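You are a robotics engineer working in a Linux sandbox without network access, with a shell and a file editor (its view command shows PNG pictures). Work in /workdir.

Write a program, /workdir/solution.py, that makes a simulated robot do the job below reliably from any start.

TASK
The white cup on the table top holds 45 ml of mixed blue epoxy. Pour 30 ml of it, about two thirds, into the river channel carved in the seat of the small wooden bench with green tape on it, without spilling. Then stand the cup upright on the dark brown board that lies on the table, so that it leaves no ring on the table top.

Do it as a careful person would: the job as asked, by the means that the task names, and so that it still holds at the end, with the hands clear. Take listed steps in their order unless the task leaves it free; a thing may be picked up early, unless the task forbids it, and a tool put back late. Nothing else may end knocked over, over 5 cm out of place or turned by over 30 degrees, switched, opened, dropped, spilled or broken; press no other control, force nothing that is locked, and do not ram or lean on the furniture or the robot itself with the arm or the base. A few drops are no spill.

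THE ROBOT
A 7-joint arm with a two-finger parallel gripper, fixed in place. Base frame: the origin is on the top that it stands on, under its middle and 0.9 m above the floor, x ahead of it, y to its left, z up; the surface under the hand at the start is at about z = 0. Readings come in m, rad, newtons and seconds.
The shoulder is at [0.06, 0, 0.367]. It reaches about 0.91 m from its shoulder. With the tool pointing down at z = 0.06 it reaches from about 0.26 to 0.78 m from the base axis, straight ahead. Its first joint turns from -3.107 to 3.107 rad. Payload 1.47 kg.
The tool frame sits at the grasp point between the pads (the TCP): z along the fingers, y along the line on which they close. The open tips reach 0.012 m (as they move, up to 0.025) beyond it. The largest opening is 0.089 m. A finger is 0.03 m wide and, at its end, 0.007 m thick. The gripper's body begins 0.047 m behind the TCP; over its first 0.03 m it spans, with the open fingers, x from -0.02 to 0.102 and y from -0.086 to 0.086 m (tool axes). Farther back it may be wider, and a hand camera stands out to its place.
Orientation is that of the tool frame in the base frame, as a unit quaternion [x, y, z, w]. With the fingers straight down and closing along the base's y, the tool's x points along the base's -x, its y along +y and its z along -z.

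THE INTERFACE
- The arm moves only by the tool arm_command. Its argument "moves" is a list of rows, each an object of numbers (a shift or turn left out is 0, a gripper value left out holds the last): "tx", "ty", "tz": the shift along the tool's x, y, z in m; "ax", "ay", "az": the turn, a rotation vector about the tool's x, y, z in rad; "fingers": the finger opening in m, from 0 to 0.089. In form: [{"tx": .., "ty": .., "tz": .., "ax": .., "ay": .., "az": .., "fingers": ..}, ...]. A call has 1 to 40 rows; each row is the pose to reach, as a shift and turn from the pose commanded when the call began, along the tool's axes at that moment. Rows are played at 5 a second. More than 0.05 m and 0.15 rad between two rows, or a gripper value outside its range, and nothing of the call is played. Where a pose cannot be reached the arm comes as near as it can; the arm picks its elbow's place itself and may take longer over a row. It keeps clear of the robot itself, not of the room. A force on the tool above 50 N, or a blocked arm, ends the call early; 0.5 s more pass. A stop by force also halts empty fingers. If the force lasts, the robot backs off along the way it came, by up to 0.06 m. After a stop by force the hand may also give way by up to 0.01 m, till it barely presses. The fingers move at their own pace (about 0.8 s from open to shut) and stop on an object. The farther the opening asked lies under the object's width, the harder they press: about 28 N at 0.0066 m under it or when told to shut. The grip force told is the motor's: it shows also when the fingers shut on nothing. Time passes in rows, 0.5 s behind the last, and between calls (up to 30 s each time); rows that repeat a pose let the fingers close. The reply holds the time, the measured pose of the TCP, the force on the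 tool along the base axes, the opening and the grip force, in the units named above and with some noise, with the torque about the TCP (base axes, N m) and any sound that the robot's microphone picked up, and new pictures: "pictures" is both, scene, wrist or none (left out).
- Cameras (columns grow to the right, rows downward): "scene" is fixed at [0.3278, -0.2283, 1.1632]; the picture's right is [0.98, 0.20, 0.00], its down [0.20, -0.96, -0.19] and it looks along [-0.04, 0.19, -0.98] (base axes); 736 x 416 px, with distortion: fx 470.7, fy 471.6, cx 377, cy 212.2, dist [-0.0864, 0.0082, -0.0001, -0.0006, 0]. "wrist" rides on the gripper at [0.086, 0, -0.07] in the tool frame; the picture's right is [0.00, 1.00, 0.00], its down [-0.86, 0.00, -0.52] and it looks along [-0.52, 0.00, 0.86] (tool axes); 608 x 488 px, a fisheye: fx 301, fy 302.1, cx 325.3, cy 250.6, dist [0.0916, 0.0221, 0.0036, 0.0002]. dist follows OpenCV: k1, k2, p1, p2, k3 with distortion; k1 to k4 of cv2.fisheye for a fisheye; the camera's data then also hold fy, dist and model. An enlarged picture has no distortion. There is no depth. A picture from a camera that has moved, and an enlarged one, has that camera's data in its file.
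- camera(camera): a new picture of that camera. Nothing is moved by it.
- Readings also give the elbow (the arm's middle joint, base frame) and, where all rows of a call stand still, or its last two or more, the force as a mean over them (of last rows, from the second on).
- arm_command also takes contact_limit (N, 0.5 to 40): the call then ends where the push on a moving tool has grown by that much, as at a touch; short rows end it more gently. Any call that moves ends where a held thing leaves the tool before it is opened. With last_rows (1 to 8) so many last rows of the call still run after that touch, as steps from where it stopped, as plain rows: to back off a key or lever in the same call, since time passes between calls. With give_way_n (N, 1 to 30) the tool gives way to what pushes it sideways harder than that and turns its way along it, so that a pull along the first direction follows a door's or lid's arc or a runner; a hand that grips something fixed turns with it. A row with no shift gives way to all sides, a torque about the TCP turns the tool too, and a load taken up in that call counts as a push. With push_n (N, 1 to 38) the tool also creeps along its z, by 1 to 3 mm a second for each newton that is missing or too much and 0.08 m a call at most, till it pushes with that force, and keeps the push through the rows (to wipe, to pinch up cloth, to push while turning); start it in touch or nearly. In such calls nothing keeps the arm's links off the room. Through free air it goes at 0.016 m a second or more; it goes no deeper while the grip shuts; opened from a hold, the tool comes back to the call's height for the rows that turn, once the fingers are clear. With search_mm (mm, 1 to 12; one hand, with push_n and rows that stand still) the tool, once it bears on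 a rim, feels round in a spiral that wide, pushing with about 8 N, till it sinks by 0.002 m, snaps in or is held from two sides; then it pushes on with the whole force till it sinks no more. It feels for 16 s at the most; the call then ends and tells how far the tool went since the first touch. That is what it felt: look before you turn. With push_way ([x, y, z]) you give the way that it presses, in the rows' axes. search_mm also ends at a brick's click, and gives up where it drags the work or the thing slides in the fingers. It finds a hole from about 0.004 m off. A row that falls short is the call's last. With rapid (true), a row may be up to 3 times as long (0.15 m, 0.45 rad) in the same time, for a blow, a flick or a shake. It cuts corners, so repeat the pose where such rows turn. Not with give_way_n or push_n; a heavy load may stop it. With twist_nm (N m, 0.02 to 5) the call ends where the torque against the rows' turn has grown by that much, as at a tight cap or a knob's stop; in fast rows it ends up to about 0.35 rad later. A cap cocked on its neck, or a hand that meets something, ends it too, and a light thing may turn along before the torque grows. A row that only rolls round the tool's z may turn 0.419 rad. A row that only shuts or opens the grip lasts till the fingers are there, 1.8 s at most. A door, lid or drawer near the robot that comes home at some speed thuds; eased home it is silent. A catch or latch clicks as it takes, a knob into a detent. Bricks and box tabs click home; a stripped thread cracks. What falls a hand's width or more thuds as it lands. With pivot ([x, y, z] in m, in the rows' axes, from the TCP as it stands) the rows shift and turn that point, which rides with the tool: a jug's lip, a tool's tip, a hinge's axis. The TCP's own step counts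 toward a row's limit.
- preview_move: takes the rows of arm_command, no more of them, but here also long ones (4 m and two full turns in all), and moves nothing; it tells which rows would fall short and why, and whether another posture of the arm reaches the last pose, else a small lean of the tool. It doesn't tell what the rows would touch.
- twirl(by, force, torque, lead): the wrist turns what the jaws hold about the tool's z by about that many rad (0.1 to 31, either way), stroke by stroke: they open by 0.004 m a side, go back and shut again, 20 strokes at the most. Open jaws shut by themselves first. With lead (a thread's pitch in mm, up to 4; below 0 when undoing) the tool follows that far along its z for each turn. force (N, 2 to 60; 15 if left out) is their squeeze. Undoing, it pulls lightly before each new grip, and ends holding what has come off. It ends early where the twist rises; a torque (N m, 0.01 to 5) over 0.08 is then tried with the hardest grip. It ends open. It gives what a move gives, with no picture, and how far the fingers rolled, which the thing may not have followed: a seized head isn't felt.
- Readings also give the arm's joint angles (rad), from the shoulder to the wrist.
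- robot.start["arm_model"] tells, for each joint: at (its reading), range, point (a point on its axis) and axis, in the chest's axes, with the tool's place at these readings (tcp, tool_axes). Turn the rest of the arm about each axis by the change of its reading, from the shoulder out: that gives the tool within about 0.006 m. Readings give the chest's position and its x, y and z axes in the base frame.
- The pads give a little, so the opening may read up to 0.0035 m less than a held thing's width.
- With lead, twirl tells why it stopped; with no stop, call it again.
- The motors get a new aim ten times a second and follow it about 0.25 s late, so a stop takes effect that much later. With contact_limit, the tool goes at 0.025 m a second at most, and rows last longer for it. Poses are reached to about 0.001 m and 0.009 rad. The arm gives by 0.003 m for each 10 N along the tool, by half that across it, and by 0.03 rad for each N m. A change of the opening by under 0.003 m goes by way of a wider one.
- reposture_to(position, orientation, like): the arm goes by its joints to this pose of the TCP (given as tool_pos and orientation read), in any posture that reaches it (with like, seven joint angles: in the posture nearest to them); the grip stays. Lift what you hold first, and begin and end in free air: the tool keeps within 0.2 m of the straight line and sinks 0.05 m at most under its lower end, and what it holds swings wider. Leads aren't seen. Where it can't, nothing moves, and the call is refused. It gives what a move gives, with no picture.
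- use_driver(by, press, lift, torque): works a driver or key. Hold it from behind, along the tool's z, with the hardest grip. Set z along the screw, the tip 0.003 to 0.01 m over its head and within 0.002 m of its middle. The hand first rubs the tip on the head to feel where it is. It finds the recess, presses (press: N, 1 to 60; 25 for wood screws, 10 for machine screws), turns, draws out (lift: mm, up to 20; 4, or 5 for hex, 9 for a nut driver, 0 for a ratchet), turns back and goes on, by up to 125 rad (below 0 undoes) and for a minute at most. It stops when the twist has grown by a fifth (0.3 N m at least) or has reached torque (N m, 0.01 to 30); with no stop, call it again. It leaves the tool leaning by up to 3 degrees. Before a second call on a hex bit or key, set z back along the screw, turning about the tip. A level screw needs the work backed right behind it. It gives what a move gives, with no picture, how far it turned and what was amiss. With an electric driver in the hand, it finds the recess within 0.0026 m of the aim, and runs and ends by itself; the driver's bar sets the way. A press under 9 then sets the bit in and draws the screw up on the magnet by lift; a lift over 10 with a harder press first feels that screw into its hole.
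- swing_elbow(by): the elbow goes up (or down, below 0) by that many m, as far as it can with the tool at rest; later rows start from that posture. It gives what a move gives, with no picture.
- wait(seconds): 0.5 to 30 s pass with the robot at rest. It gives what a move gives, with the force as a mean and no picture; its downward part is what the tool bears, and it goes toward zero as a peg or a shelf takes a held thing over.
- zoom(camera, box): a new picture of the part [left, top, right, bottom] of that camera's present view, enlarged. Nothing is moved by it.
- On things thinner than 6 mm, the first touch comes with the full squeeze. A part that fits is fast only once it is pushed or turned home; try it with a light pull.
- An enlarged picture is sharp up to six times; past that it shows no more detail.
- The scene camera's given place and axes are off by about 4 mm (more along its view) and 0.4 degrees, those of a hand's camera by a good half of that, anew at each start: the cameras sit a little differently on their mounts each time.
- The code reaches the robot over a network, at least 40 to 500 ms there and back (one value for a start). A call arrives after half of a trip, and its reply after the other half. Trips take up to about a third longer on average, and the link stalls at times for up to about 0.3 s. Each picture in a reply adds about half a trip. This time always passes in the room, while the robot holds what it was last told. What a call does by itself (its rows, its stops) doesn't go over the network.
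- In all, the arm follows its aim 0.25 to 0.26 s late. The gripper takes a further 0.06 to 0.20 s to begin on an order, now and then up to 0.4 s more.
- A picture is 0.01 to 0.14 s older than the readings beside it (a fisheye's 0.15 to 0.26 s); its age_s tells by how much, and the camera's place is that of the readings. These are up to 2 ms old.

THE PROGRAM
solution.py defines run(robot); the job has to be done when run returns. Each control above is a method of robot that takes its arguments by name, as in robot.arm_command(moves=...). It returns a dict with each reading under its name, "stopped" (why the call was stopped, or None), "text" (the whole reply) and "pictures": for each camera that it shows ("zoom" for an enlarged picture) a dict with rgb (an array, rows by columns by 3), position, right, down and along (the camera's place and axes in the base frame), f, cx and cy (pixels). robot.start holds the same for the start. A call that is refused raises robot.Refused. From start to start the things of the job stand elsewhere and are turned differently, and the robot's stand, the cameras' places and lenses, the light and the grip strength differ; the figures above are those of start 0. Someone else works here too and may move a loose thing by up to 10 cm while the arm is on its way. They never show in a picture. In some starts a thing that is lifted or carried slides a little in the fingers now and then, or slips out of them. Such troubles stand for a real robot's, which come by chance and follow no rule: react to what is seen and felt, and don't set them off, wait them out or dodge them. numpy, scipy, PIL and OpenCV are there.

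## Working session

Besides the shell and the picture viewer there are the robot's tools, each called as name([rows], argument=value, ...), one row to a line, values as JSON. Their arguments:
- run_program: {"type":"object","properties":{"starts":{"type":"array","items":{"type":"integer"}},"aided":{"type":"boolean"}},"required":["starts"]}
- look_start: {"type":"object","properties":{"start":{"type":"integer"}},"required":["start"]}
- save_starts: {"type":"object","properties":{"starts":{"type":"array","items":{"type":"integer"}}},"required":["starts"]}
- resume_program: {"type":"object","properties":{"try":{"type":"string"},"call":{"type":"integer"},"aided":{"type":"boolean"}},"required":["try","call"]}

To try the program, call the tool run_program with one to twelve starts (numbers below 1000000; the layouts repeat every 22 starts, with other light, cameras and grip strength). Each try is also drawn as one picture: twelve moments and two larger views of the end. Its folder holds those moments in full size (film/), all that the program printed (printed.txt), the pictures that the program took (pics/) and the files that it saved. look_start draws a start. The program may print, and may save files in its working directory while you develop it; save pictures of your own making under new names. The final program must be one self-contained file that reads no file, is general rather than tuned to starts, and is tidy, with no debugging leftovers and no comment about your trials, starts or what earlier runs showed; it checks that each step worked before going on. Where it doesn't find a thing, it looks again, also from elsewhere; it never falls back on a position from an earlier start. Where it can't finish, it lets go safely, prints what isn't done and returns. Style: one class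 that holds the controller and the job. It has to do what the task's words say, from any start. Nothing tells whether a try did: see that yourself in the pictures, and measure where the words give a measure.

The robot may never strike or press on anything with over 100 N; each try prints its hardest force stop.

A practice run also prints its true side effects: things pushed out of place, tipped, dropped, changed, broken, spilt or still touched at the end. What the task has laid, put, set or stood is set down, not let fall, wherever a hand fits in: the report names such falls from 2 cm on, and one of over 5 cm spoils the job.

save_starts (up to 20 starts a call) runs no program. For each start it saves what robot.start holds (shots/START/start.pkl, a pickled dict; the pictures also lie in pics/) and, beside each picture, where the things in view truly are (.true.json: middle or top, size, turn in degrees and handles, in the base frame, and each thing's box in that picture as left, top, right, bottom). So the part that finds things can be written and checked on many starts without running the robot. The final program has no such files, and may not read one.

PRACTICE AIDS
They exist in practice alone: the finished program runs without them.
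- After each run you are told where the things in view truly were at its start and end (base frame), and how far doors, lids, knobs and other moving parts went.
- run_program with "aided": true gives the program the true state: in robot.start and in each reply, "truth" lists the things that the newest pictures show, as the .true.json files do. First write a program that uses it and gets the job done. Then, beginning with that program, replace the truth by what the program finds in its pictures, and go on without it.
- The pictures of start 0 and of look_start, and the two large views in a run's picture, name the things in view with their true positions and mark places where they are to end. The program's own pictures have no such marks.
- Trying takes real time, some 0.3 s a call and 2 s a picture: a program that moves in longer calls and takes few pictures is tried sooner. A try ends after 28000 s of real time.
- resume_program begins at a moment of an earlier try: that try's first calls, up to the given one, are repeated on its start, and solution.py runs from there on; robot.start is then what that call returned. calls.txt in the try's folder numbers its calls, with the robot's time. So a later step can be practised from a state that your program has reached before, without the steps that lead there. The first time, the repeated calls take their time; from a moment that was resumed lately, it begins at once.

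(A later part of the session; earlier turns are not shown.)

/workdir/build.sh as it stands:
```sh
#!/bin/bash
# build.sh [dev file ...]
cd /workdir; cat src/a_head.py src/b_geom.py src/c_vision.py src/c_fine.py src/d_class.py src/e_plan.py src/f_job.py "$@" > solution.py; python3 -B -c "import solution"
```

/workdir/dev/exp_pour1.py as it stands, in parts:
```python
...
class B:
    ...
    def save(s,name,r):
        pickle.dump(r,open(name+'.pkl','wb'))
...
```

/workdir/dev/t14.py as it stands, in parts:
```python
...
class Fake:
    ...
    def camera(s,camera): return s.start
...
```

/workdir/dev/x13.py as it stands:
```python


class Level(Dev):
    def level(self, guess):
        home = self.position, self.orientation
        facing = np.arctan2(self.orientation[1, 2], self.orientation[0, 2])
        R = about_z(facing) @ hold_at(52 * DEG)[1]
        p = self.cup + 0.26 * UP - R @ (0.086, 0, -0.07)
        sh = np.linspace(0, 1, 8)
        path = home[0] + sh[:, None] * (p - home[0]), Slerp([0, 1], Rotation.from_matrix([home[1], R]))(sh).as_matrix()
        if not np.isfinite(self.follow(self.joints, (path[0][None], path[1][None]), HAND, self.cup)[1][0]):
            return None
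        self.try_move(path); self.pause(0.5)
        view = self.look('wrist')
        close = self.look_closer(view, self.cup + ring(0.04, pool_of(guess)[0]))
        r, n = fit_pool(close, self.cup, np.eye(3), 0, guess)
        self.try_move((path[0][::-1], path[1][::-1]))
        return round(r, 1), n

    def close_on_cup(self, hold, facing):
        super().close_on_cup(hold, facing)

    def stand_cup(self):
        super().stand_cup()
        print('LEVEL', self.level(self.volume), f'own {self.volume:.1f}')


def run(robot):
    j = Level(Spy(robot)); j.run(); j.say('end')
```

run_program(starts=[100,101,102,103,104,105,106,107,108,109,110,111])

```text
start 100: the program ran to its end; ended at 163 s after 64 calls; force stops 0; side effects: mixing cup broken; picture: runs/035_start100/film.png
truly, at the start (base frame, m): mixing cup middle [0.3, -0.468, 0.047], turned -172.0 degrees; model bench middle [0.55, -0.642, 0.1], turned -136.0 degrees; walnut offcut middle [0.19, -0.624, 0.01], turned 23.0 degrees; rasp disc middle [0.124, -0.205, 0.101], turned to 0.0 degrees (shut 0.0, open 360.0); long tape strip middle [0.469, -0.643, 0.178], turned -136.0 degrees
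truly, at the end (base frame, m): mixing cup middle [0.457, -0.689, 0.247], turned -85.0 degrees; model bench middle [0.55, -0.642, 0.1], turned -136.0 degrees; walnut offcut middle [0.19, -0.624, 0.01], turned 23.0 degrees
truly, parts that move: rasp disc turns from 0 (shut) to 360 (open) degrees: 0 at the start, 0 to 0 on the way, 0 at the end; grinder switch slides from 0 (shut) to 12 (open) mm: 0 at the start, 0 to 0 on the way, 0 at the end; cam clamp lever turns from 0 (shut) to 90 (open) degrees: 0 at the start, 0 to 0 on the way, 0 at the end
Trouble: the cup is not in the fingers.
Trouble: found no cup.
Not done: 30 ml were to be poured; about 24 ml have left the cup.
Not done: the cup is not on the board.

start 101: the program ran to its end; ended at 154 s after 59 calls; force stops 0; side effects: none; picture: runs/035_start101/film.png
truly, at the start (base frame, m): mixing cup middle [0.272, 0.127, 0.047], turned 21.0 degrees; model bench middle [0.275, -0.257, 0.1], turned -175.0 degrees; walnut offcut middle [0.568, 0.153, 0.01], turned -71.0 degrees; short tape strip middle [0.382, -0.18, 0.183], turned -175.0 degrees; long tape strip middle [0.21, -0.208, 0.178], turned -175.0 degrees
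truly, at the end (base frame, m): mixing cup middle [0.568, 0.151, 0.066], turned 81.0 degrees; model bench middle [0.275, -0.257, 0.1], turned -175.0 degrees; walnut offcut middle [0.568, 0.153, 0.01], turned -71.0 degrees; cam clamp lever middle [0.778, 0.026, 0.016], turned to 0.0 degrees (shut 0.0, open 90.0)
truly, parts that move: tape tail turns from -8 (shut) to 120 (open) degrees: 0 at the start, 0 to 0 on the way, 0 at the end; cam clamp lever turns from 0 (shut) to 90 (open) degrees: 0 at the start, 0 to 0 on the way, 0 at the end; rasp disc turns from 0 (shut) to 360 (open) degrees: 0 at the start, 0 to 0 on the way, 0 at the end
Poured about 29 ml into the channel.
The cup stands on the board.

start 102: the program ran to its end; ended at 173 s after 63 calls; force stops 0; side effects: none; picture: runs/035_start102/film.png
truly, at the start (base frame, m): mixing cup middle [0.465, 0.027, 0.047], turned 48.0 degrees; model bench middle [0.336, -0.379, 0.1], turned 72.0 degrees; walnut offcut middle [0.292, 0.319, 0.01], turned 72.0 degrees
truly, at the end (base frame, m): mixing cup middle [0.31, 0.312, 0.066], turned 111.0 degrees; model bench middle [0.336, -0.379, 0.1], turned 72.0 degrees; walnut offcut middle [0.292, 0.319, 0.01], turned 72.0 degrees
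truly, parts that move: rasp disc turns from 0 (shut) to 360 (open) degrees: 0 at the start, 0 to 0 on the way, 0 at the end; cam clamp lever turns from 0 (shut) to 90 (open) degrees: 0 at the start, 0 to 0 on the way, 0 at the end; tape tail turns from -8 (shut) to 120 (open) degrees: 0 at the start, 0 to 0 on the way, 0 at the end
Poured about 32 ml into the channel.
The cup stands on the board.

start 103: the program ran to its end; ended at 168 s after 63 calls; force stops 0; side effects: none; picture: runs/035_start103/film.png
truly, at the start (base frame, m): mixing cup middle [0.473, -0.227, 0.047], turned 47.0 degrees; model bench middle [0.879, -0.205, 0.1], turned -108.0 degrees; walnut offcut middle [0.659, -0.563, 0.01], turned 116.0 degrees; rasp disc middle [0.333, -0.107, 0.101], turned to 0.0 degrees (shut 0.0, open 360.0)
truly, at the end (base frame, m): mixing cup middle [0.643, -0.569, 0.066], turned -43.0 degrees; model bench middle [0.879, -0.205, 0.1], turned -108.0 degrees; walnut offcut middle [0.659, -0.563, 0.01], turned 116.0 degrees; long tape strip middle [0.792, -0.244, 0.178], turned -108.0 degrees
truly, parts that move: rasp disc turns from 0 (shut) to 360 (open) degrees: 0 at the start, 0 to 0 on the way, 0 at the end; cam clamp lever turns from 0 (shut) to 90 (open) degrees: 0 at the start, 0 to 0 on the way, 0 at the end; grinder switch slides from 0 (shut) to 12 (open) mm: 0 at the start, 0 to 0 on the way, 0 at the end
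Poured about 35 ml into the channel.
The cup stands on the board.

start 104: the program ran to its end; ended at 206 s after 86 calls; force stops 0; side effects: none; picture: runs/035_start104/film.png
truly, at the start (base frame, m): mixing cup middle [0.239, 0.287, 0.047], turned -141.0 degrees; model bench middle [0.49, 0.183, 0.1], turned 129.0 degrees; walnut offcut middle [0.266, 0.615, 0.01], turned 90.0 degrees; long tape strip middle [0.501, 0.27, 0.178], turned 129.0 degrees
truly, at the end (base frame, m): mixing cup middle [0.221, 0.612, 0.066], turned -71.0 degrees; model bench middle [0.49, 0.183, 0.1], turned 129.0 degrees; walnut offcut middle [0.267, 0.615, 0.01], turned 90.0 degrees
truly, parts that move: cam clamp lever turns from 0 (shut) to 90 (open) degrees: 0 at the start, 0 to 0 on the way, 0 at the end; rasp disc turns from 0 (shut) to 360 (open) degrees: 0 at the start, 0 to 0 on the way, 0 at the end; grinder switch slides from 0 (shut) to 12 (open) mm: 0 at the start, 0 to 0 on the way, 0 at the end; tape tail turns from -8 (shut) to 120 (open) degrees: 0 at the start, 0 to 0 on the way, 0 at the end
Trouble: the cup found no footing.
Poured about 28 ml into the channel.
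The cup stands on the board.

start 105: the program ran to its end; ended at 153 s after 61 calls; force stops 0; side effects: none; picture: runs/035_start105/film.png
truly, at the start (base frame, m): mixing cup middle [0.368, 0.287, 0.047], turned 11.0 degrees; model bench middle [0.507, 0.042, 0.1], turned -42.0 degrees; walnut offcut middle [0.214, 0.409, 0.01], turned 149.0 degrees; short tape strip middle [0.378, 0.068, 0.183], turned -42.0 degrees
truly, at the end (base frame, m): mixing cup middle [0.235, 0.441, 0.066], turned 64.0 degrees; model bench middle [0.507, 0.042, 0.1], turned -42.0 degrees; walnut offcut middle [0.214, 0.409, 0.01], turned 149.0 degrees
truly, parts that move: rasp disc turns from 0 (shut) to 360 (open) degrees: 0 at the start, 0 to 0 on the way, 0 at the end; cam clamp lever turns from 0 (shut) to 90 (open) degrees: 0 at the start, 0 to 0 on the way, 0 at the end; grinder switch slides from 0 (shut) to 12 (open) mm: 0 at the start, 0 to 0 on the way, 0 at the end; tape tail turns from -8 (shut) to 120 (open) degrees: 0 at the start, 0 to 0 on the way, 0 at the end
Poured about 29 ml into the channel.
The cup stands on the board.

start 106: the program ran to its end; ended at 139 s after 60 calls; force stops 0; side effects: none; picture: runs/035_start106/film.png
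truly, at the start (base frame, m): mixing cup middle [0.65, -0.354, 0.047], turned -4.0 degrees; model bench middle [0.803, -0.082, 0.1], turned 6.0 degrees; walnut offcut middle [0.922, -0.441, 0.01], turned 85.0 degrees
truly, at the end (base frame, m): mixing cup middle [0.782, -0.429, 0.066], turned -48.0 degrees; model bench middle [0.803, -0.082, 0.1], turned 6.0 degrees; walnut offcut middle [0.922, -0.441, 0.01], turned 85.0 degrees; short tape strip middle [0.697, -0.161, 0.183], turned 6.0 degrees; long tape strip middle [0.869, -0.13, 0.178], turned 6.0 degrees
truly, parts that move: cam clamp lever turns from 0 (shut) to 90 (open) degrees: 0 at the start, 0 to 0 on the way, 0 at the end; rasp disc turns from 0 (shut) to 360 (open) degrees: 0 at the start, 0 to 0 on the way, 0 at the end
Poured about 29 ml into the channel.
The cup stands on the board.

start 107: the program ran to its end; ended at 160 s after 60 calls; force stops 0; side effects: none; picture: runs/035_start107/film.png
truly, at the start (base frame, m): mixing cup middle [0.493, 0.012, 0.047], turned 49.0 degrees; model bench middle [0.225, -0.301, 0.1], turned 150.0 degrees; walnut offcut middle [0.346, 0.069, 0.01], turned -168.0 degrees
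truly, at the end (base frame, m): mixing cup middle [0.338, 0.066, 0.066], turned -13.0 degrees; model bench middle [0.225, -0.301, 0.1], turned 150.0 degrees; walnut offcut middle [0.346, 0.069, 0.01], turned -168.0 degrees; long tape strip middle [0.202, -0.209, 0.178], turned 150.0 degrees; short tape strip middle [0.359, -0.303, 0.183], turned 150.0 degrees
truly, parts that move: rasp disc turns from 0 (shut) to 360 (open) degrees: 0 at the start, 0 to 0 on the way, 0 at the end; cam clamp lever turns from 0 (shut) to 90 (open) degrees: 0 at the start, 0 to 0 on the way, 0 at the end; grinder switch slides from 0 (shut) to 12 (open) mm: 0 at the start, 0 to 0 on the way, 0 at the end
Poured about 30 ml into the channel.
The cup stands on the board.

start 108: the program ran to its end; ended at 171 s after 61 calls; force stops 0; side effects: none; picture: runs/035_start108/film.png
truly, at the start (base frame, m): mixing cup middle [0.866, -0.204, 0.047], turned 96.0 degrees; model bench middle [0.952, 0.022, 0.1], turned 15.0 degrees; walnut offcut middle [0.672, -0.269, 0.01], turned -7.0 degrees; rasp disc middle [0.333, -0.057, 0.101], turned to 0.0 degrees (shut 0.0, open 360.0)
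truly, at the end (base frame, m): mixing cup middle [0.671, -0.29, 0.066], turned 81.0 degrees; model bench middle [0.952, 0.022, 0.1], turned 15.0 degrees; walnut offcut middle [0.672, -0.269, 0.01], turned -7.0 degrees; short tape strip middle [0.86, -0.078, 0.183], turned 15.0 degrees; rasp disc middle [0.333, -0.057, 0.101], turned to 0.0 degrees (shut 0.0, open 360.0)
truly, parts that move: rasp disc turns from 0 (shut) to 360 (open) degrees: 0 at the start, 0 to 0 on the way, 0 at the end; tape tail turns from -8 (shut) to 120 (open) degrees: 0 at the start, 0 to 0 on the way, 0 at the end; cam clamp lever turns from 0 (shut) to 90 (open) degrees: 0 at the start, 0 to 0 on the way, 0 at the end
Poured about 30 ml into the channel.
The cup stands on the board.

start 109: the program ran to its end; ended at 153 s after 61 calls; force stops 0; side effects: none; picture: runs/035_start109/film.png
truly, at the start (base frame, m): mixing cup middle [0.603, -0.094, 0.047], turned -19.0 degrees; model bench middle [0.805, 0.187, 0.1], turned -155.0 degrees; walnut offcut middle [0.741, -0.44, 0.01], turned 81.0 degrees; rasp disc middle [0.233, -0.057, 0.101], turned to 0.0 degrees (shut 0.0, open 360.0)
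truly, at the end (base frame, m): mixing cup middle [0.707, -0.43, 0.066], turned -87.0 degrees; model bench middle [0.805, 0.187, 0.1], turned -155.0 degrees; walnut offcut middle [0.741, -0.44, 0.01], turned 81.0 degrees
truly, parts that move: rasp disc turns from 0 (shut) to 360 (open) degrees: 0 at the start, 0 to 0 on the way, 0 at the end; cam clamp lever turns from 0 (shut) to 90 (open) degrees: 0 at the start, 0 to 0 on the way, 0 at the end
Poured about 30 ml into the channel.
The cup stands on the board.

start 110: the program ran to its end; ended at 174 s after 61 calls; force stops 0; side effects: none; picture: runs/035_start110/film.png
truly, at the start (base frame, m): mixing cup middle [0.636, 0.121, 0.047], turned 14.0 degrees; model bench middle [0.336, -0.207, 0.1], turned 95.0 degrees; walnut offcut middle [0.325, 0.252, 0.01], turned 3.0 degrees
truly, at the end (base frame, m): mixing cup middle [0.317, 0.347, 0.066], turned -24.0 degrees; model bench middle [0.336, -0.207, 0.1], turned 95.0 degrees; walnut offcut middle [0.325, 0.252, 0.01], turned 3.0 degrees
truly, parts that move: cam clamp lever turns from 0 (shut) to 90 (open) degrees: 0 at the start, 0 to 0 on the way, 0 at the end; rasp disc turns from 0 (shut) to 360 (open) degrees: 0 at the start, 0 to 0 on the way, 0 at the end; grinder switch slides from 0 (shut) to 12 (open) mm: 0 at the start, 0 to 0 on the way, 0 at the end; clamp drawer slides from 0 (shut) to 380 (open) mm: 0 at the start, 0 to 0 on the way, 0 at the end
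Poured about 28 ml into the channel.
The cup stands on the board.

start 111: the program ran to its end; ended at 146 s after 62 calls; force stops 0; side effects: none; picture: runs/035_start111/film.png
truly, at the start (base frame, m): mixing cup middle [0.355, 0.043, 0.047], turned 173.0 degrees; model bench middle [0.414, -0.194, 0.1], turned -140.0 degrees; walnut offcut middle [0.558, 0.223, 0.01], turned -174.0 degrees; short tape strip middle [0.46, -0.066, 0.183], turned -140.0 degrees; long tape strip middle [0.322, -0.19, 0.178], turned -140.0 degrees
truly, at the end (base frame, m): mixing cup middle [0.554, 0.217, 0.066], turned -121.0 degrees; model bench middle [0.414, -0.194, 0.1], turned -140.0 degrees; walnut offcut middle [0.558, 0.223, 0.01], turned -174.0 degrees; short tape strip middle [0.46, -0.066, 0.183], turned -140.0 degrees
truly, parts that move: cam clamp lever turns from 0 (shut) to 90 (open) degrees: 0 at the start, 0 to 0 on the way, 0 at the end; rasp disc turns from 0 (shut) to 360 (open) degrees: 0 at the start, 0 to 0 on the way, 0 at the end
Poured about 29 ml into the channel.
The cup stands on the board.
```

View /workdir/runs/035_start100/film.png

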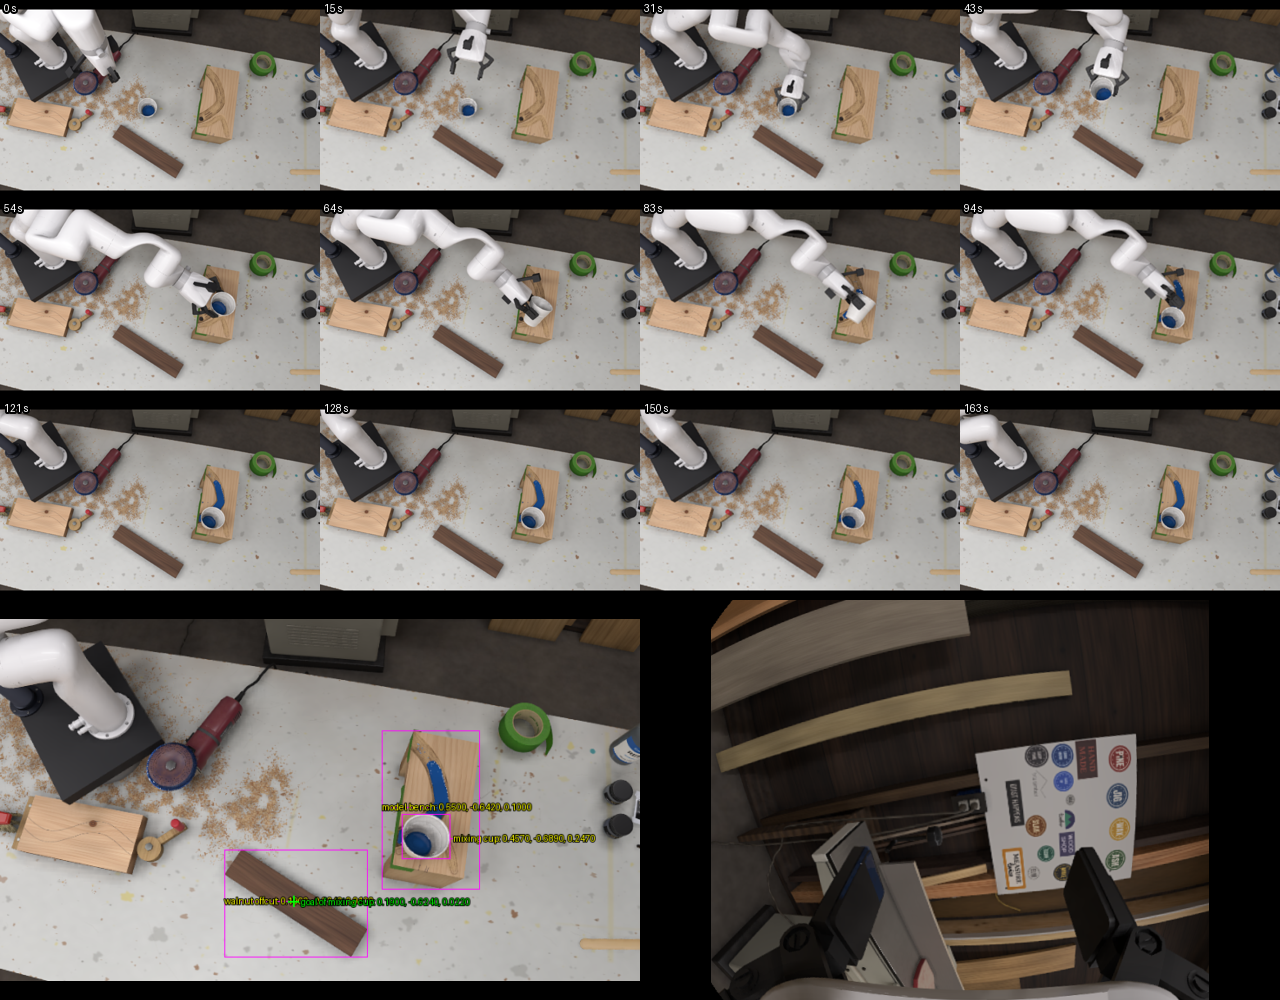

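```bash
cd /workdir; ls runs/035_start100 runs/035_start100/pics runs/035_start100/film; cat runs/035_start100/calls.txt | cut -c1-200
```

```text
runs/035_start100:
calls.txt
film
film.png
pics
printed.txt
solution.py

runs/035_start100/film:
00_0s.png
01_15s.png
02_31s.png
03_43s.png
04_54s.png
05_64s.png
06_83s.png
07_94s.png
08_121s.png
09_128s.png
10_150s.png
11_163s.png

runs/035_start100/pics:
000_scene.json
000_scene.png
000_wrist.json
000_wrist.png
001_scene.json
001_scene.png
002_wrist.json
002_wrist.png
005_scene.json
005_scene.png
006_wrist.json
006_wrist.png
009_wrist.json
009_wrist.png
010_zoom.json
010_zoom.png
013_wrist.json
013_wrist.png
022_wrist.json
022_wrist.png
023_scene.json
023_scene.png
024_wrist.json
024_wrist.png
028_scene.json
028_scene.png
029_wrist.json
029_wrist.png
030_wrist.json
030_wrist.png
033_wrist.json
033_wrist.png
034_scene.json
034_scene.png
039_wrist.json
039_wrist.png
056_scene.json
056_scene.png
057_wrist.json
057_wrist.png
061_scene.json
061_scene.png
062_wrist.json
062_wrist.png
065_scene.json
065_scene.png
066_wrist.json
066_wrist.png
068_scene.json
068_scene.png
069_wrist.json
069_wrist.png
071_scene.json
071_scene.png
072_wrist.json
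072_wrist.png
076_scene.json
076_scene.png
077_wrist.json
077_wrist.png
1 0.1 s camera
2 0.4 s camera
3 14.8 s reposture_to
4 15.0 s camera
5 15.2 s camera
6 22.4 s arm_command
7 22.6 s camera
8 23.2 s zoom
9 31.2 s arm_command
10 31.4 s camera
11 33.6 s arm_command
12 35.7 s arm_command
13 37.7 s arm_command
14 38.9 s wait
15 41.7 s arm_command
16 42.9 s wait
17 43.0 s camera
18 43.8 s camera
19 44.1 s camera
20 52.8 s arm_command
21 53.9 s wait
22 54.1 s camera
23 54.4 s camera
24 58.6 s camera
25 62.6 s arm_command
26 62.7 s camera
27 64.2 s camera
28 67.1 s arm_command
29 68.3 s wait
30 69.6 s wait
31 69.7 s camera
32 76.7 s arm_command
33 83.0 s arm_command
34 84.1 s wait
35 85.2 s wait
36 86.4 s wait
37 88.6 s arm_command
38 89.8 s wait
39 90.9 s wait
40 92.0 s wait
41 93.9 s arm_command
42 96.3 s arm_command
43 98.0 s arm_command
44 98.1 s camera
45 98.4 s camera
46 115.3 s arm_command
47 120.5 s arm_command
48 120.7 s camera
49 121.0 s camera
50 127.7 s arm_command
51 127.9 s camera
52 128.2 s camera
53 134.5 s arm_command
54 134.6 s camera
55 134.9 s camera
56 140.7 s arm_command
57 140.8 s camera
58 141.1 s camera
59 150.4 s arm_command
60 158.1 s arm_command
61 158.2 s camera
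62 158.5 s camera
63 161.5 s arm_command
64 163.0 s arm_command
```

```bash
cd /workdir; python3 - <<'EOF'
from PIL import Image
d='runs/035_start100/'
fs=['pics/013_wrist.png','pics/022_wrist.png','pics/030_wrist.png','pics/033_wrist.png','pics/039_wrist.png','pics/057_wrist.png']
W=Image.new('RGB',(608*3,488*2))
for i,f in enumerate(fs):
    W.paste(Image.open(d+f).convert('RGB'),((i%3)*608,(i//3)*488))
W.save('out/a.png')
W=Image.new('RGB',(1500,1000))
for i,f in enumerate(['film/04_54s.png','film/05_64s.png','film/06_83s.png','film/07_94s.png']):
    im=Image.open(d+f).convert('RGB'); print(im.size)
    w,h=im.size
    W.paste(im.crop((int(w*.45),int(h*.2),int(w*.85),int(h*.8))).resize((750,500),Image.LANCZOS),((i%2)*750,(i//2)*500))
W.save('out/b.png')
EOF
cat runs/035_start100/pics/039_wrist.json | head -50
```

```text
(640, 400)
(640, 400)
(640, 400)
(640, 400)
{"position": [0.5566, -0.5886, 0.3369], "right": [-0.3928, -0.1839, 0.901], "down": [-0.8583, 0.425, -0.2875], "along": [-0.33, -0.8863, -0.3248], "f": 301.0, "cx": 325.3, "cy": 250.6, "fy": 302.1, "dist": [0.0916, 0.0221, 0.0036, 0.0002], "model": "fisheye", "age_s": 0.174}
```

View /workdir/out/a.png

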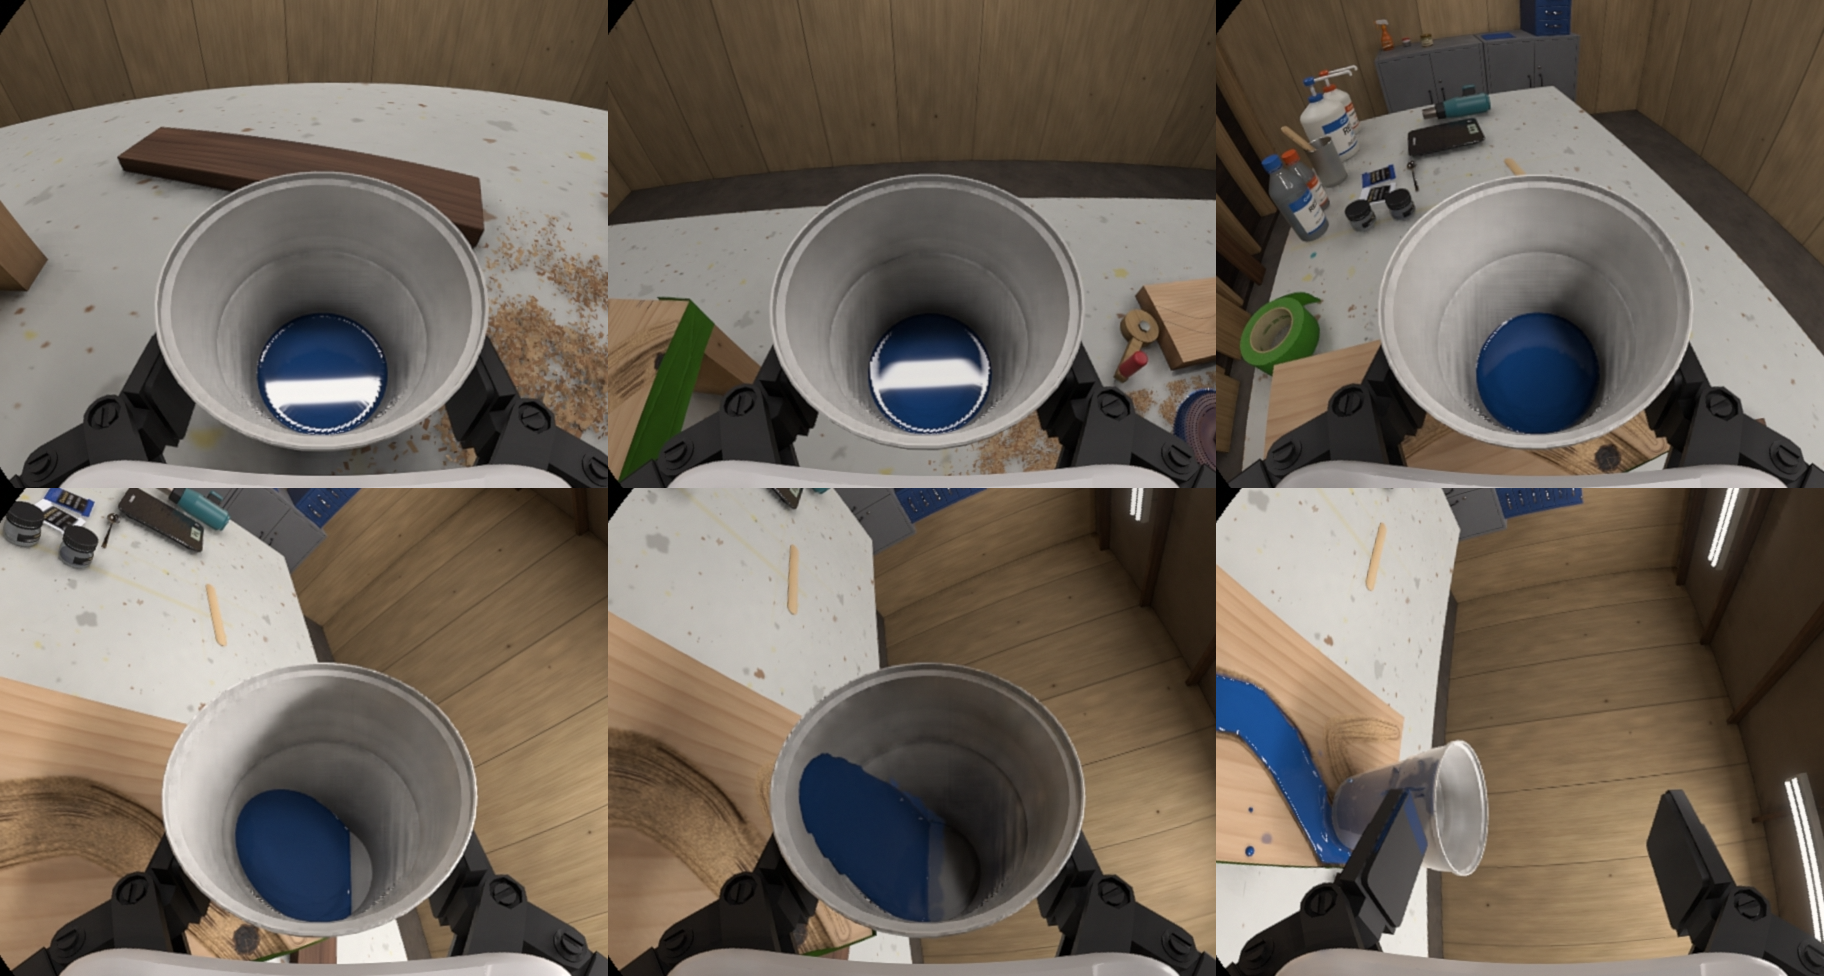

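View /workdir/out/b.png

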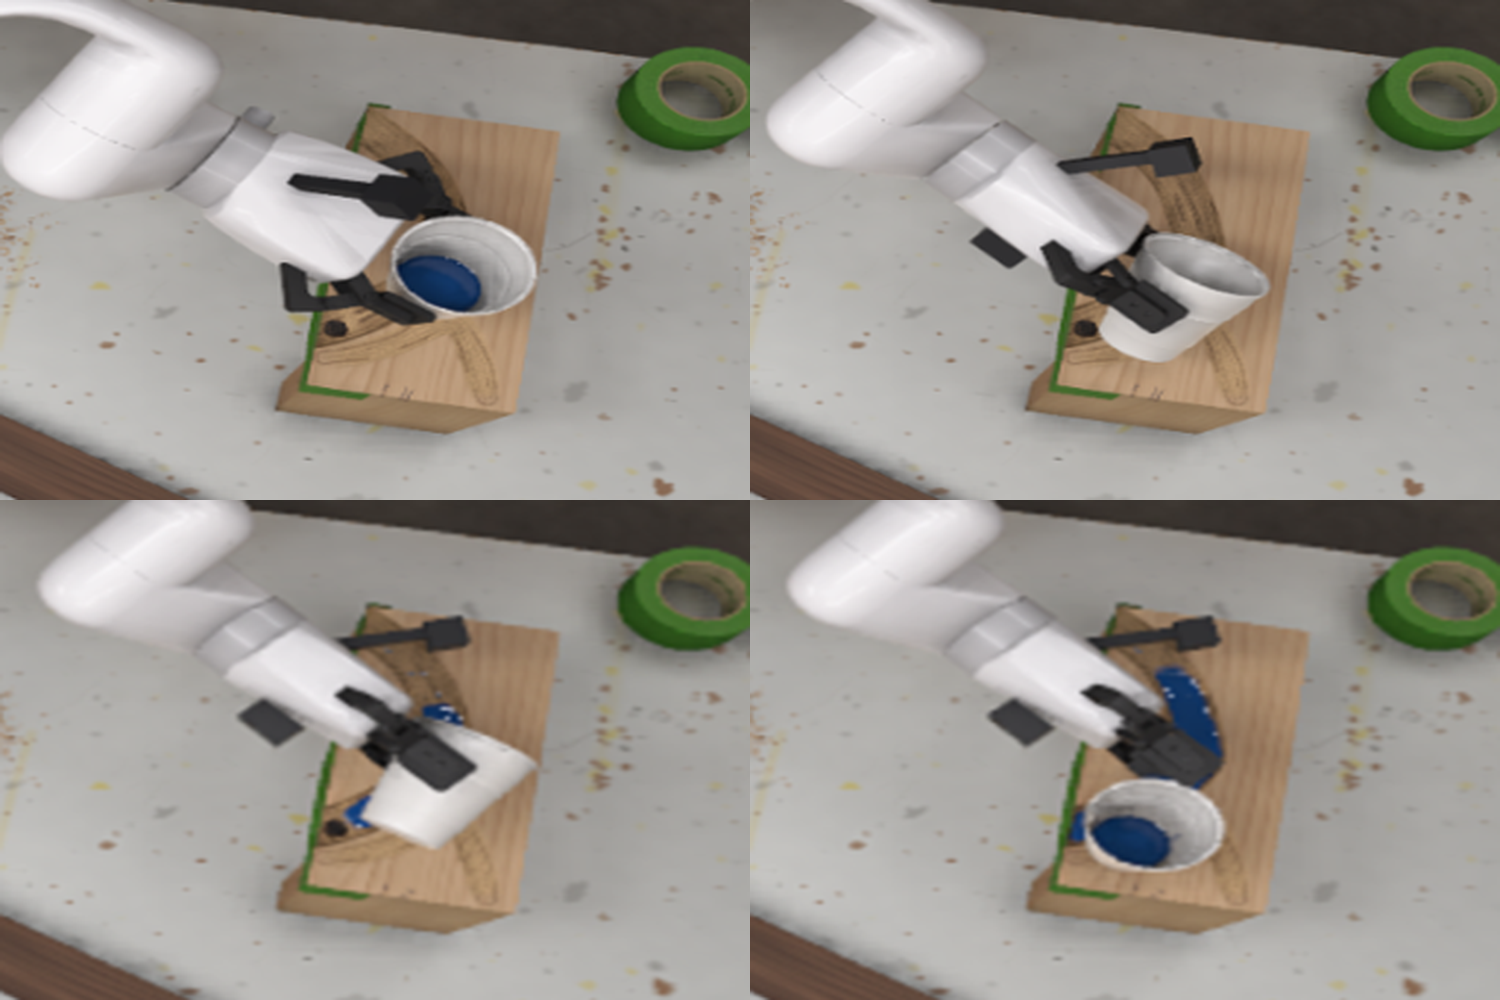

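```bash
cd /workdir; cp solution.py /tmp/plain_035.py; cat > solution.py <<'EOF'
def show(tag, r):
    t = [(x['centre'], x.get('tilt'), {k: v for k, v in x.items() if k in ('broken', 'state')}) for x in r.get('truth') or [] if 'cup' in x['name']]
    print(tag, r.get('time_s'), 'gap', r.get('finger_gap'), 'f', r.get('grip_force'), 'F', r.get('ft_force'), 'stopped', r.get('stopped'), t, [l for l in r.get('text', '').split('\n') if 'heard' in l])

def run(robot):
    show('start', robot.start)
    for i in range(3):
        show('wait', robot.wait(seconds=0.5))
    robot.camera(camera='wrist')
    show('tighten', robot.arm_command(moves=[{'fingers': 0.076 - 0.0031}] * 5, pictures='both'))
    for i in range(4):
        show('wait', robot.wait(seconds=0.5))
    robot.camera(camera='wrist')
EOF
```

```text
(no output)
```

resume_program(try="035_start100", call=33, aided=true)

```text
start 100: the program ran to its end; ended at 93 s after 10 calls; force stops 0; side effects: mixing cup tipped; mixing cup is still touched; picture: runs/036_start100/film.png
truly, at the start (base frame, m): mixing cup middle [0.3, -0.468, 0.047], turned -172.0 degrees; model bench middle [0.55, -0.642, 0.1], turned -136.0 degrees; walnut offcut middle [0.19, -0.624, 0.01], turned 23.0 degrees; rasp disc middle [0.124, -0.205, 0.101], turned to 0.0 degrees (shut 0.0, open 360.0); long tape strip middle [0.469, -0.643, 0.178], turned -136.0 degrees
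truly, at the end (base frame, m): mixing cup middle [0.483, -0.682, 0.286], turned -72.0 degrees; model bench middle [0.55, -0.642, 0.1], turned -136.0 degrees; walnut offcut middle [0.19, -0.624, 0.01], turned 23.0 degrees; long tape strip middle [0.469, -0.643, 0.178], turned -136.0 degrees; short tape strip middle [0.587, -0.517, 0.183], turned -136.0 degrees
truly, parts that move: rasp disc turns from 0 (shut) to 360 (open) degrees: 0 at the start, 0 to 0 on the way, 0 at the end; grinder switch slides from 0 (shut) to 12 (open) mm: 0 at the start, 0 to 0 on the way, 0 at the end; cam clamp lever turns from 0 (shut) to 90 (open) degrees: 0 at the start, 0 to 0 on the way, 0 at the end
start 82.0 gap 0.0768 f 4.6 F [0.1, -0.4, -1.0] stopped None [([0.483, -0.681, 0.286], 77, {})] []
wait 83.1 gap 0.0768 f 4.8 F [-0.3, -0.3, -0.6] stopped None [([0.483, -0.681, 0.286], 77, {})] []
wait 84.3 gap 0.0768 f 4.3 F [0.9, -0.2, -0.5] stopped None [([0.483, -0.681, 0.286], 77, {})] []
wait 85.4 gap 0.0768 f 5.3 F [0.0, -0.3, -0.5] stopped None [([0.483, -0.681, 0.286], 77, {})] []
tighten 88.0 gap 0.0749 f 5.9 F [-0.8, 0.2, -0.6] stopped None [([0.483, -0.682, 0.286], 77, {})] []
wait 89.3 gap 0.0749 f 6.2 F [-0.2, 0.1, 0.1] stopped None [([0.483, -0.682, 0.286], 77, {})] []
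wait 90.4 gap 0.0749 f 6.3 F [0.5, -0.1, -0.8] stopped None [([0.483, -0.682, 0.286], 77, {})] []
wait 91.6 gap 0.0749 f 6.5 F [-0.2, 1.4, 0.4] stopped None [([0.483, -0.682, 0.286], 77, {})] []
wait 92.7 gap 0.0749 f 5.7 F [-0.5, -0.5, -0.5] stopped None [([0.483, -0.682, 0.286], 77, {})] []
```

```bash
cd /workdir; ./build.sh dev/h1.py dev/x13.py; cat runs/035_start104/calls.txt | tr '\n' ';'; for s in 101 102 103 105 106 107 108 109 110 111; do echo; echo $s $(grep -c wait runs/035_start$s/calls.txt); done
```

```text
1 0.2 s camera;2 0.5 s camera;3 22.6 s reposture_to;4 22.8 s camera;5 23.1 s camera;6 32.4 s arm_command;7 32.6 s camera;8 33.3 s zoom;9 41.4 s arm_command;10 41.6 s camera;11 43.8 s arm_command;12 45.9 s arm_command;13 48.0 s arm_command;14 50.9 s arm_command;15 51.1 s camera;16 52.0 s camera;17 52.3 s camera;18 59.7 s arm_command;19 59.9 s camera;20 60.2 s camera;21 63.7 s camera;22 68.2 s arm_command;23 68.4 s camera;24 73.6 s arm_command;25 74.8 s wait;26 75.0 s camera;27 85.8 s arm_command;28 92.1 s arm_command;29 93.8 s wait;30 94.0 s camera;31 100.3 s arm_command;32 109.0 s wait;33 109.2 s camera;34 117.7 s arm_command;35 119.9 s wait;36 123.8 s arm_command;37 126.5 s wait;38 126.7 s camera;39 128.2 s zoom;40 129.2 s camera;41 129.5 s camera;42 139.7 s arm_command;43 139.9 s camera;44 140.2 s camera;45 144.9 s arm_command;46 145.1 s camera;47 146.3 s camera;48 148.0 s arm_command;49 148.2 s camera;50 149.2 s camera;51 151.1 s arm_command;52 152.3 s wait;53 153.5 s wait;54 154.7 s wait;55 157.2 s arm_command;56 158.5 s arm_command;57 158.7 s camera;58 161.9 s camera;59 166.0 s arm_command;60 166.2 s camera;61 168.2 s arm_command;62 168.4 s camera;63 170.5 s arm_command;64 170.7 s camera;65 175.3 s arm_command;66 177.0 s wait;67 177.2 s camera;68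 177.5 s camera;69 181.2 s arm_command;70 181.4 s camera;71 181.7 s camera;72 186.1 s arm_command;73 186.3 s camera;74 187.3 s camera;75 188.9 s arm_command;76 189.1 s camera;77 191.6 s arm_command;78 195.1 s arm_command;79 195.3 s camera;80 198.1 s arm_command;81 200.6 s arm_command;82 202.6 s arm_command;83 202.8 s camera;84 203.4 s zoom;85 203.8 s camera;86 206.3 s arm_command;
101 5

102 8

103 5

105 5

106 5

107 5

108 6

109 5

110 5

111 5
```

run_program(starts=[100,104,103], aided=true)

```text
start 100: the program ran to its end; ended at 156 s after 75 calls; force stops 0; side effects: none; picture: runs/037_start100/film.png
truly, at the start (base frame, m): mixing cup middle [0.3, -0.468, 0.047], turned -172.0 degrees; model bench middle [0.55, -0.642, 0.1], turned -136.0 degrees; walnut offcut middle [0.19, -0.624, 0.01], turned 23.0 degrees; rasp disc middle [0.124, -0.205, 0.101], turned to 0.0 degrees (shut 0.0, open 360.0); long tape strip middle [0.469, -0.643, 0.178], turned -136.0 degrees
truly, at the end (base frame, m): mixing cup middle [0.194, -0.621, 0.066], turned -169.0 degrees; model bench middle [0.55, -0.642, 0.1], turned -136.0 degrees; walnut offcut middle [0.19, -0.624, 0.01], turned 23.0 degrees; long tape strip middle [0.469, -0.643, 0.178], turned -136.0 degrees; short tape strip middle [0.587, -0.517, 0.183], turned -136.0 degrees
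truly, parts that move: rasp disc turns from 0 (shut) to 360 (open) degrees: 0 at the start, 0 to 0 on the way, 0 at the end; grinder switch slides from 0 (shut) to 12 (open) mm: 0 at the start, 0 to 0 on the way, 0 at the end; cam clamp lever turns from 0 (shut) to 90 (open) degrees: 0 at the start, 0 to 0 on the way, 0 at the end
   !! stopped 12 stopped in row 5: the held thing left the tool; the commande
   volume law 16.8 -> 15.1 reading [(13.5, 96)]
LEVEL (np.float64(8.6), np.int64(91)) own 15.1
Poured about 30 ml into the channel.
The cup stands on the board.

start 104: the program ran to its end; ended at 180 s after 70 calls; force stops 0; side effects: none; picture: runs/037_start104/film.png
truly, at the start (base frame, m): mixing cup middle [0.239, 0.287, 0.047], turned -141.0 degrees; model bench middle [0.49, 0.183, 0.1], turned 129.0 degrees; walnut offcut middle [0.266, 0.615, 0.01], turned 90.0 degrees; long tape strip middle [0.501, 0.27, 0.178], turned 129.0 degrees
truly, at the end (base frame, m): mixing cup middle [0.234, 0.617, 0.066], turned -73.0 degrees; model bench middle [0.49, 0.183, 0.1], turned 129.0 degrees; walnut offcut middle [0.266, 0.615, 0.01], turned 90.0 degrees
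truly, parts that move: cam clamp lever turns from 0 (shut) to 90 (open) degrees: 0 at the start, 0 to 0 on the way, 0 at the end; rasp disc turns from 0 (shut) to 360 (open) degrees: 0 at the start, 0 to 0 on the way, 0 at the end; grinder switch slides from 0 (shut) to 12 (open) mm: 0 at the start, 0 to 0 on the way, 0 at the end; tape tail turns from -8 (shut) to 120 (open) degrees: 0 at the start, 0 to 0 on the way, 0 at the end
   !! stopped 34 stopped in row 7: the held thing left the tool; the commande
   volume law 15.9 -> 15.9 reading [(14.9, 36)]
LEVEL (np.float64(17.4), np.int64(119)) own 15.9
Poured about 29 ml into the channel.
The cup stands on the board.

start 103: the program ran to its end; ended at 173 s after 67 calls; force stops 0; side effects: none; picture: runs/037_start103/film.png
truly, at the start (base frame, m): mixing cup middle [0.473, -0.227, 0.047], turned 47.0 degrees; model bench middle [0.879, -0.205, 0.1], turned -108.0 degrees; walnut offcut middle [0.659, -0.563, 0.01], turned 116.0 degrees; rasp disc middle [0.333, -0.107, 0.101], turned to 0.0 degrees (shut 0.0, open 360.0)
truly, at the end (base frame, m): mixing cup middle [0.644, -0.57, 0.066], turned -42.0 degrees; model bench middle [0.879, -0.205, 0.1], turned -108.0 degrees; walnut offcut middle [0.659, -0.563, 0.01], turned 116.0 degrees; long tape strip middle [0.792, -0.244, 0.178], turned -108.0 degrees
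truly, parts that move: rasp disc turns from 0 (shut) to 360 (open) degrees: 0 at the start, 0 to 0 on the way, 0 at the end; cam clamp lever turns from 0 (shut) to 90 (open) degrees: 0 at the start, 0 to 0 on the way, 0 at the end; grinder switch slides from 0 (shut) to 12 (open) mm: 0 at the start, 0 to 0 on the way, 0 at the end
   volume law 13.7 -> 13.3 reading [(13.0, 96)]
LEVEL (np.float64(13.0), np.int64(120)) own 13.3
Poured about 32 ml into the channel.
The cup stands on the board.
```

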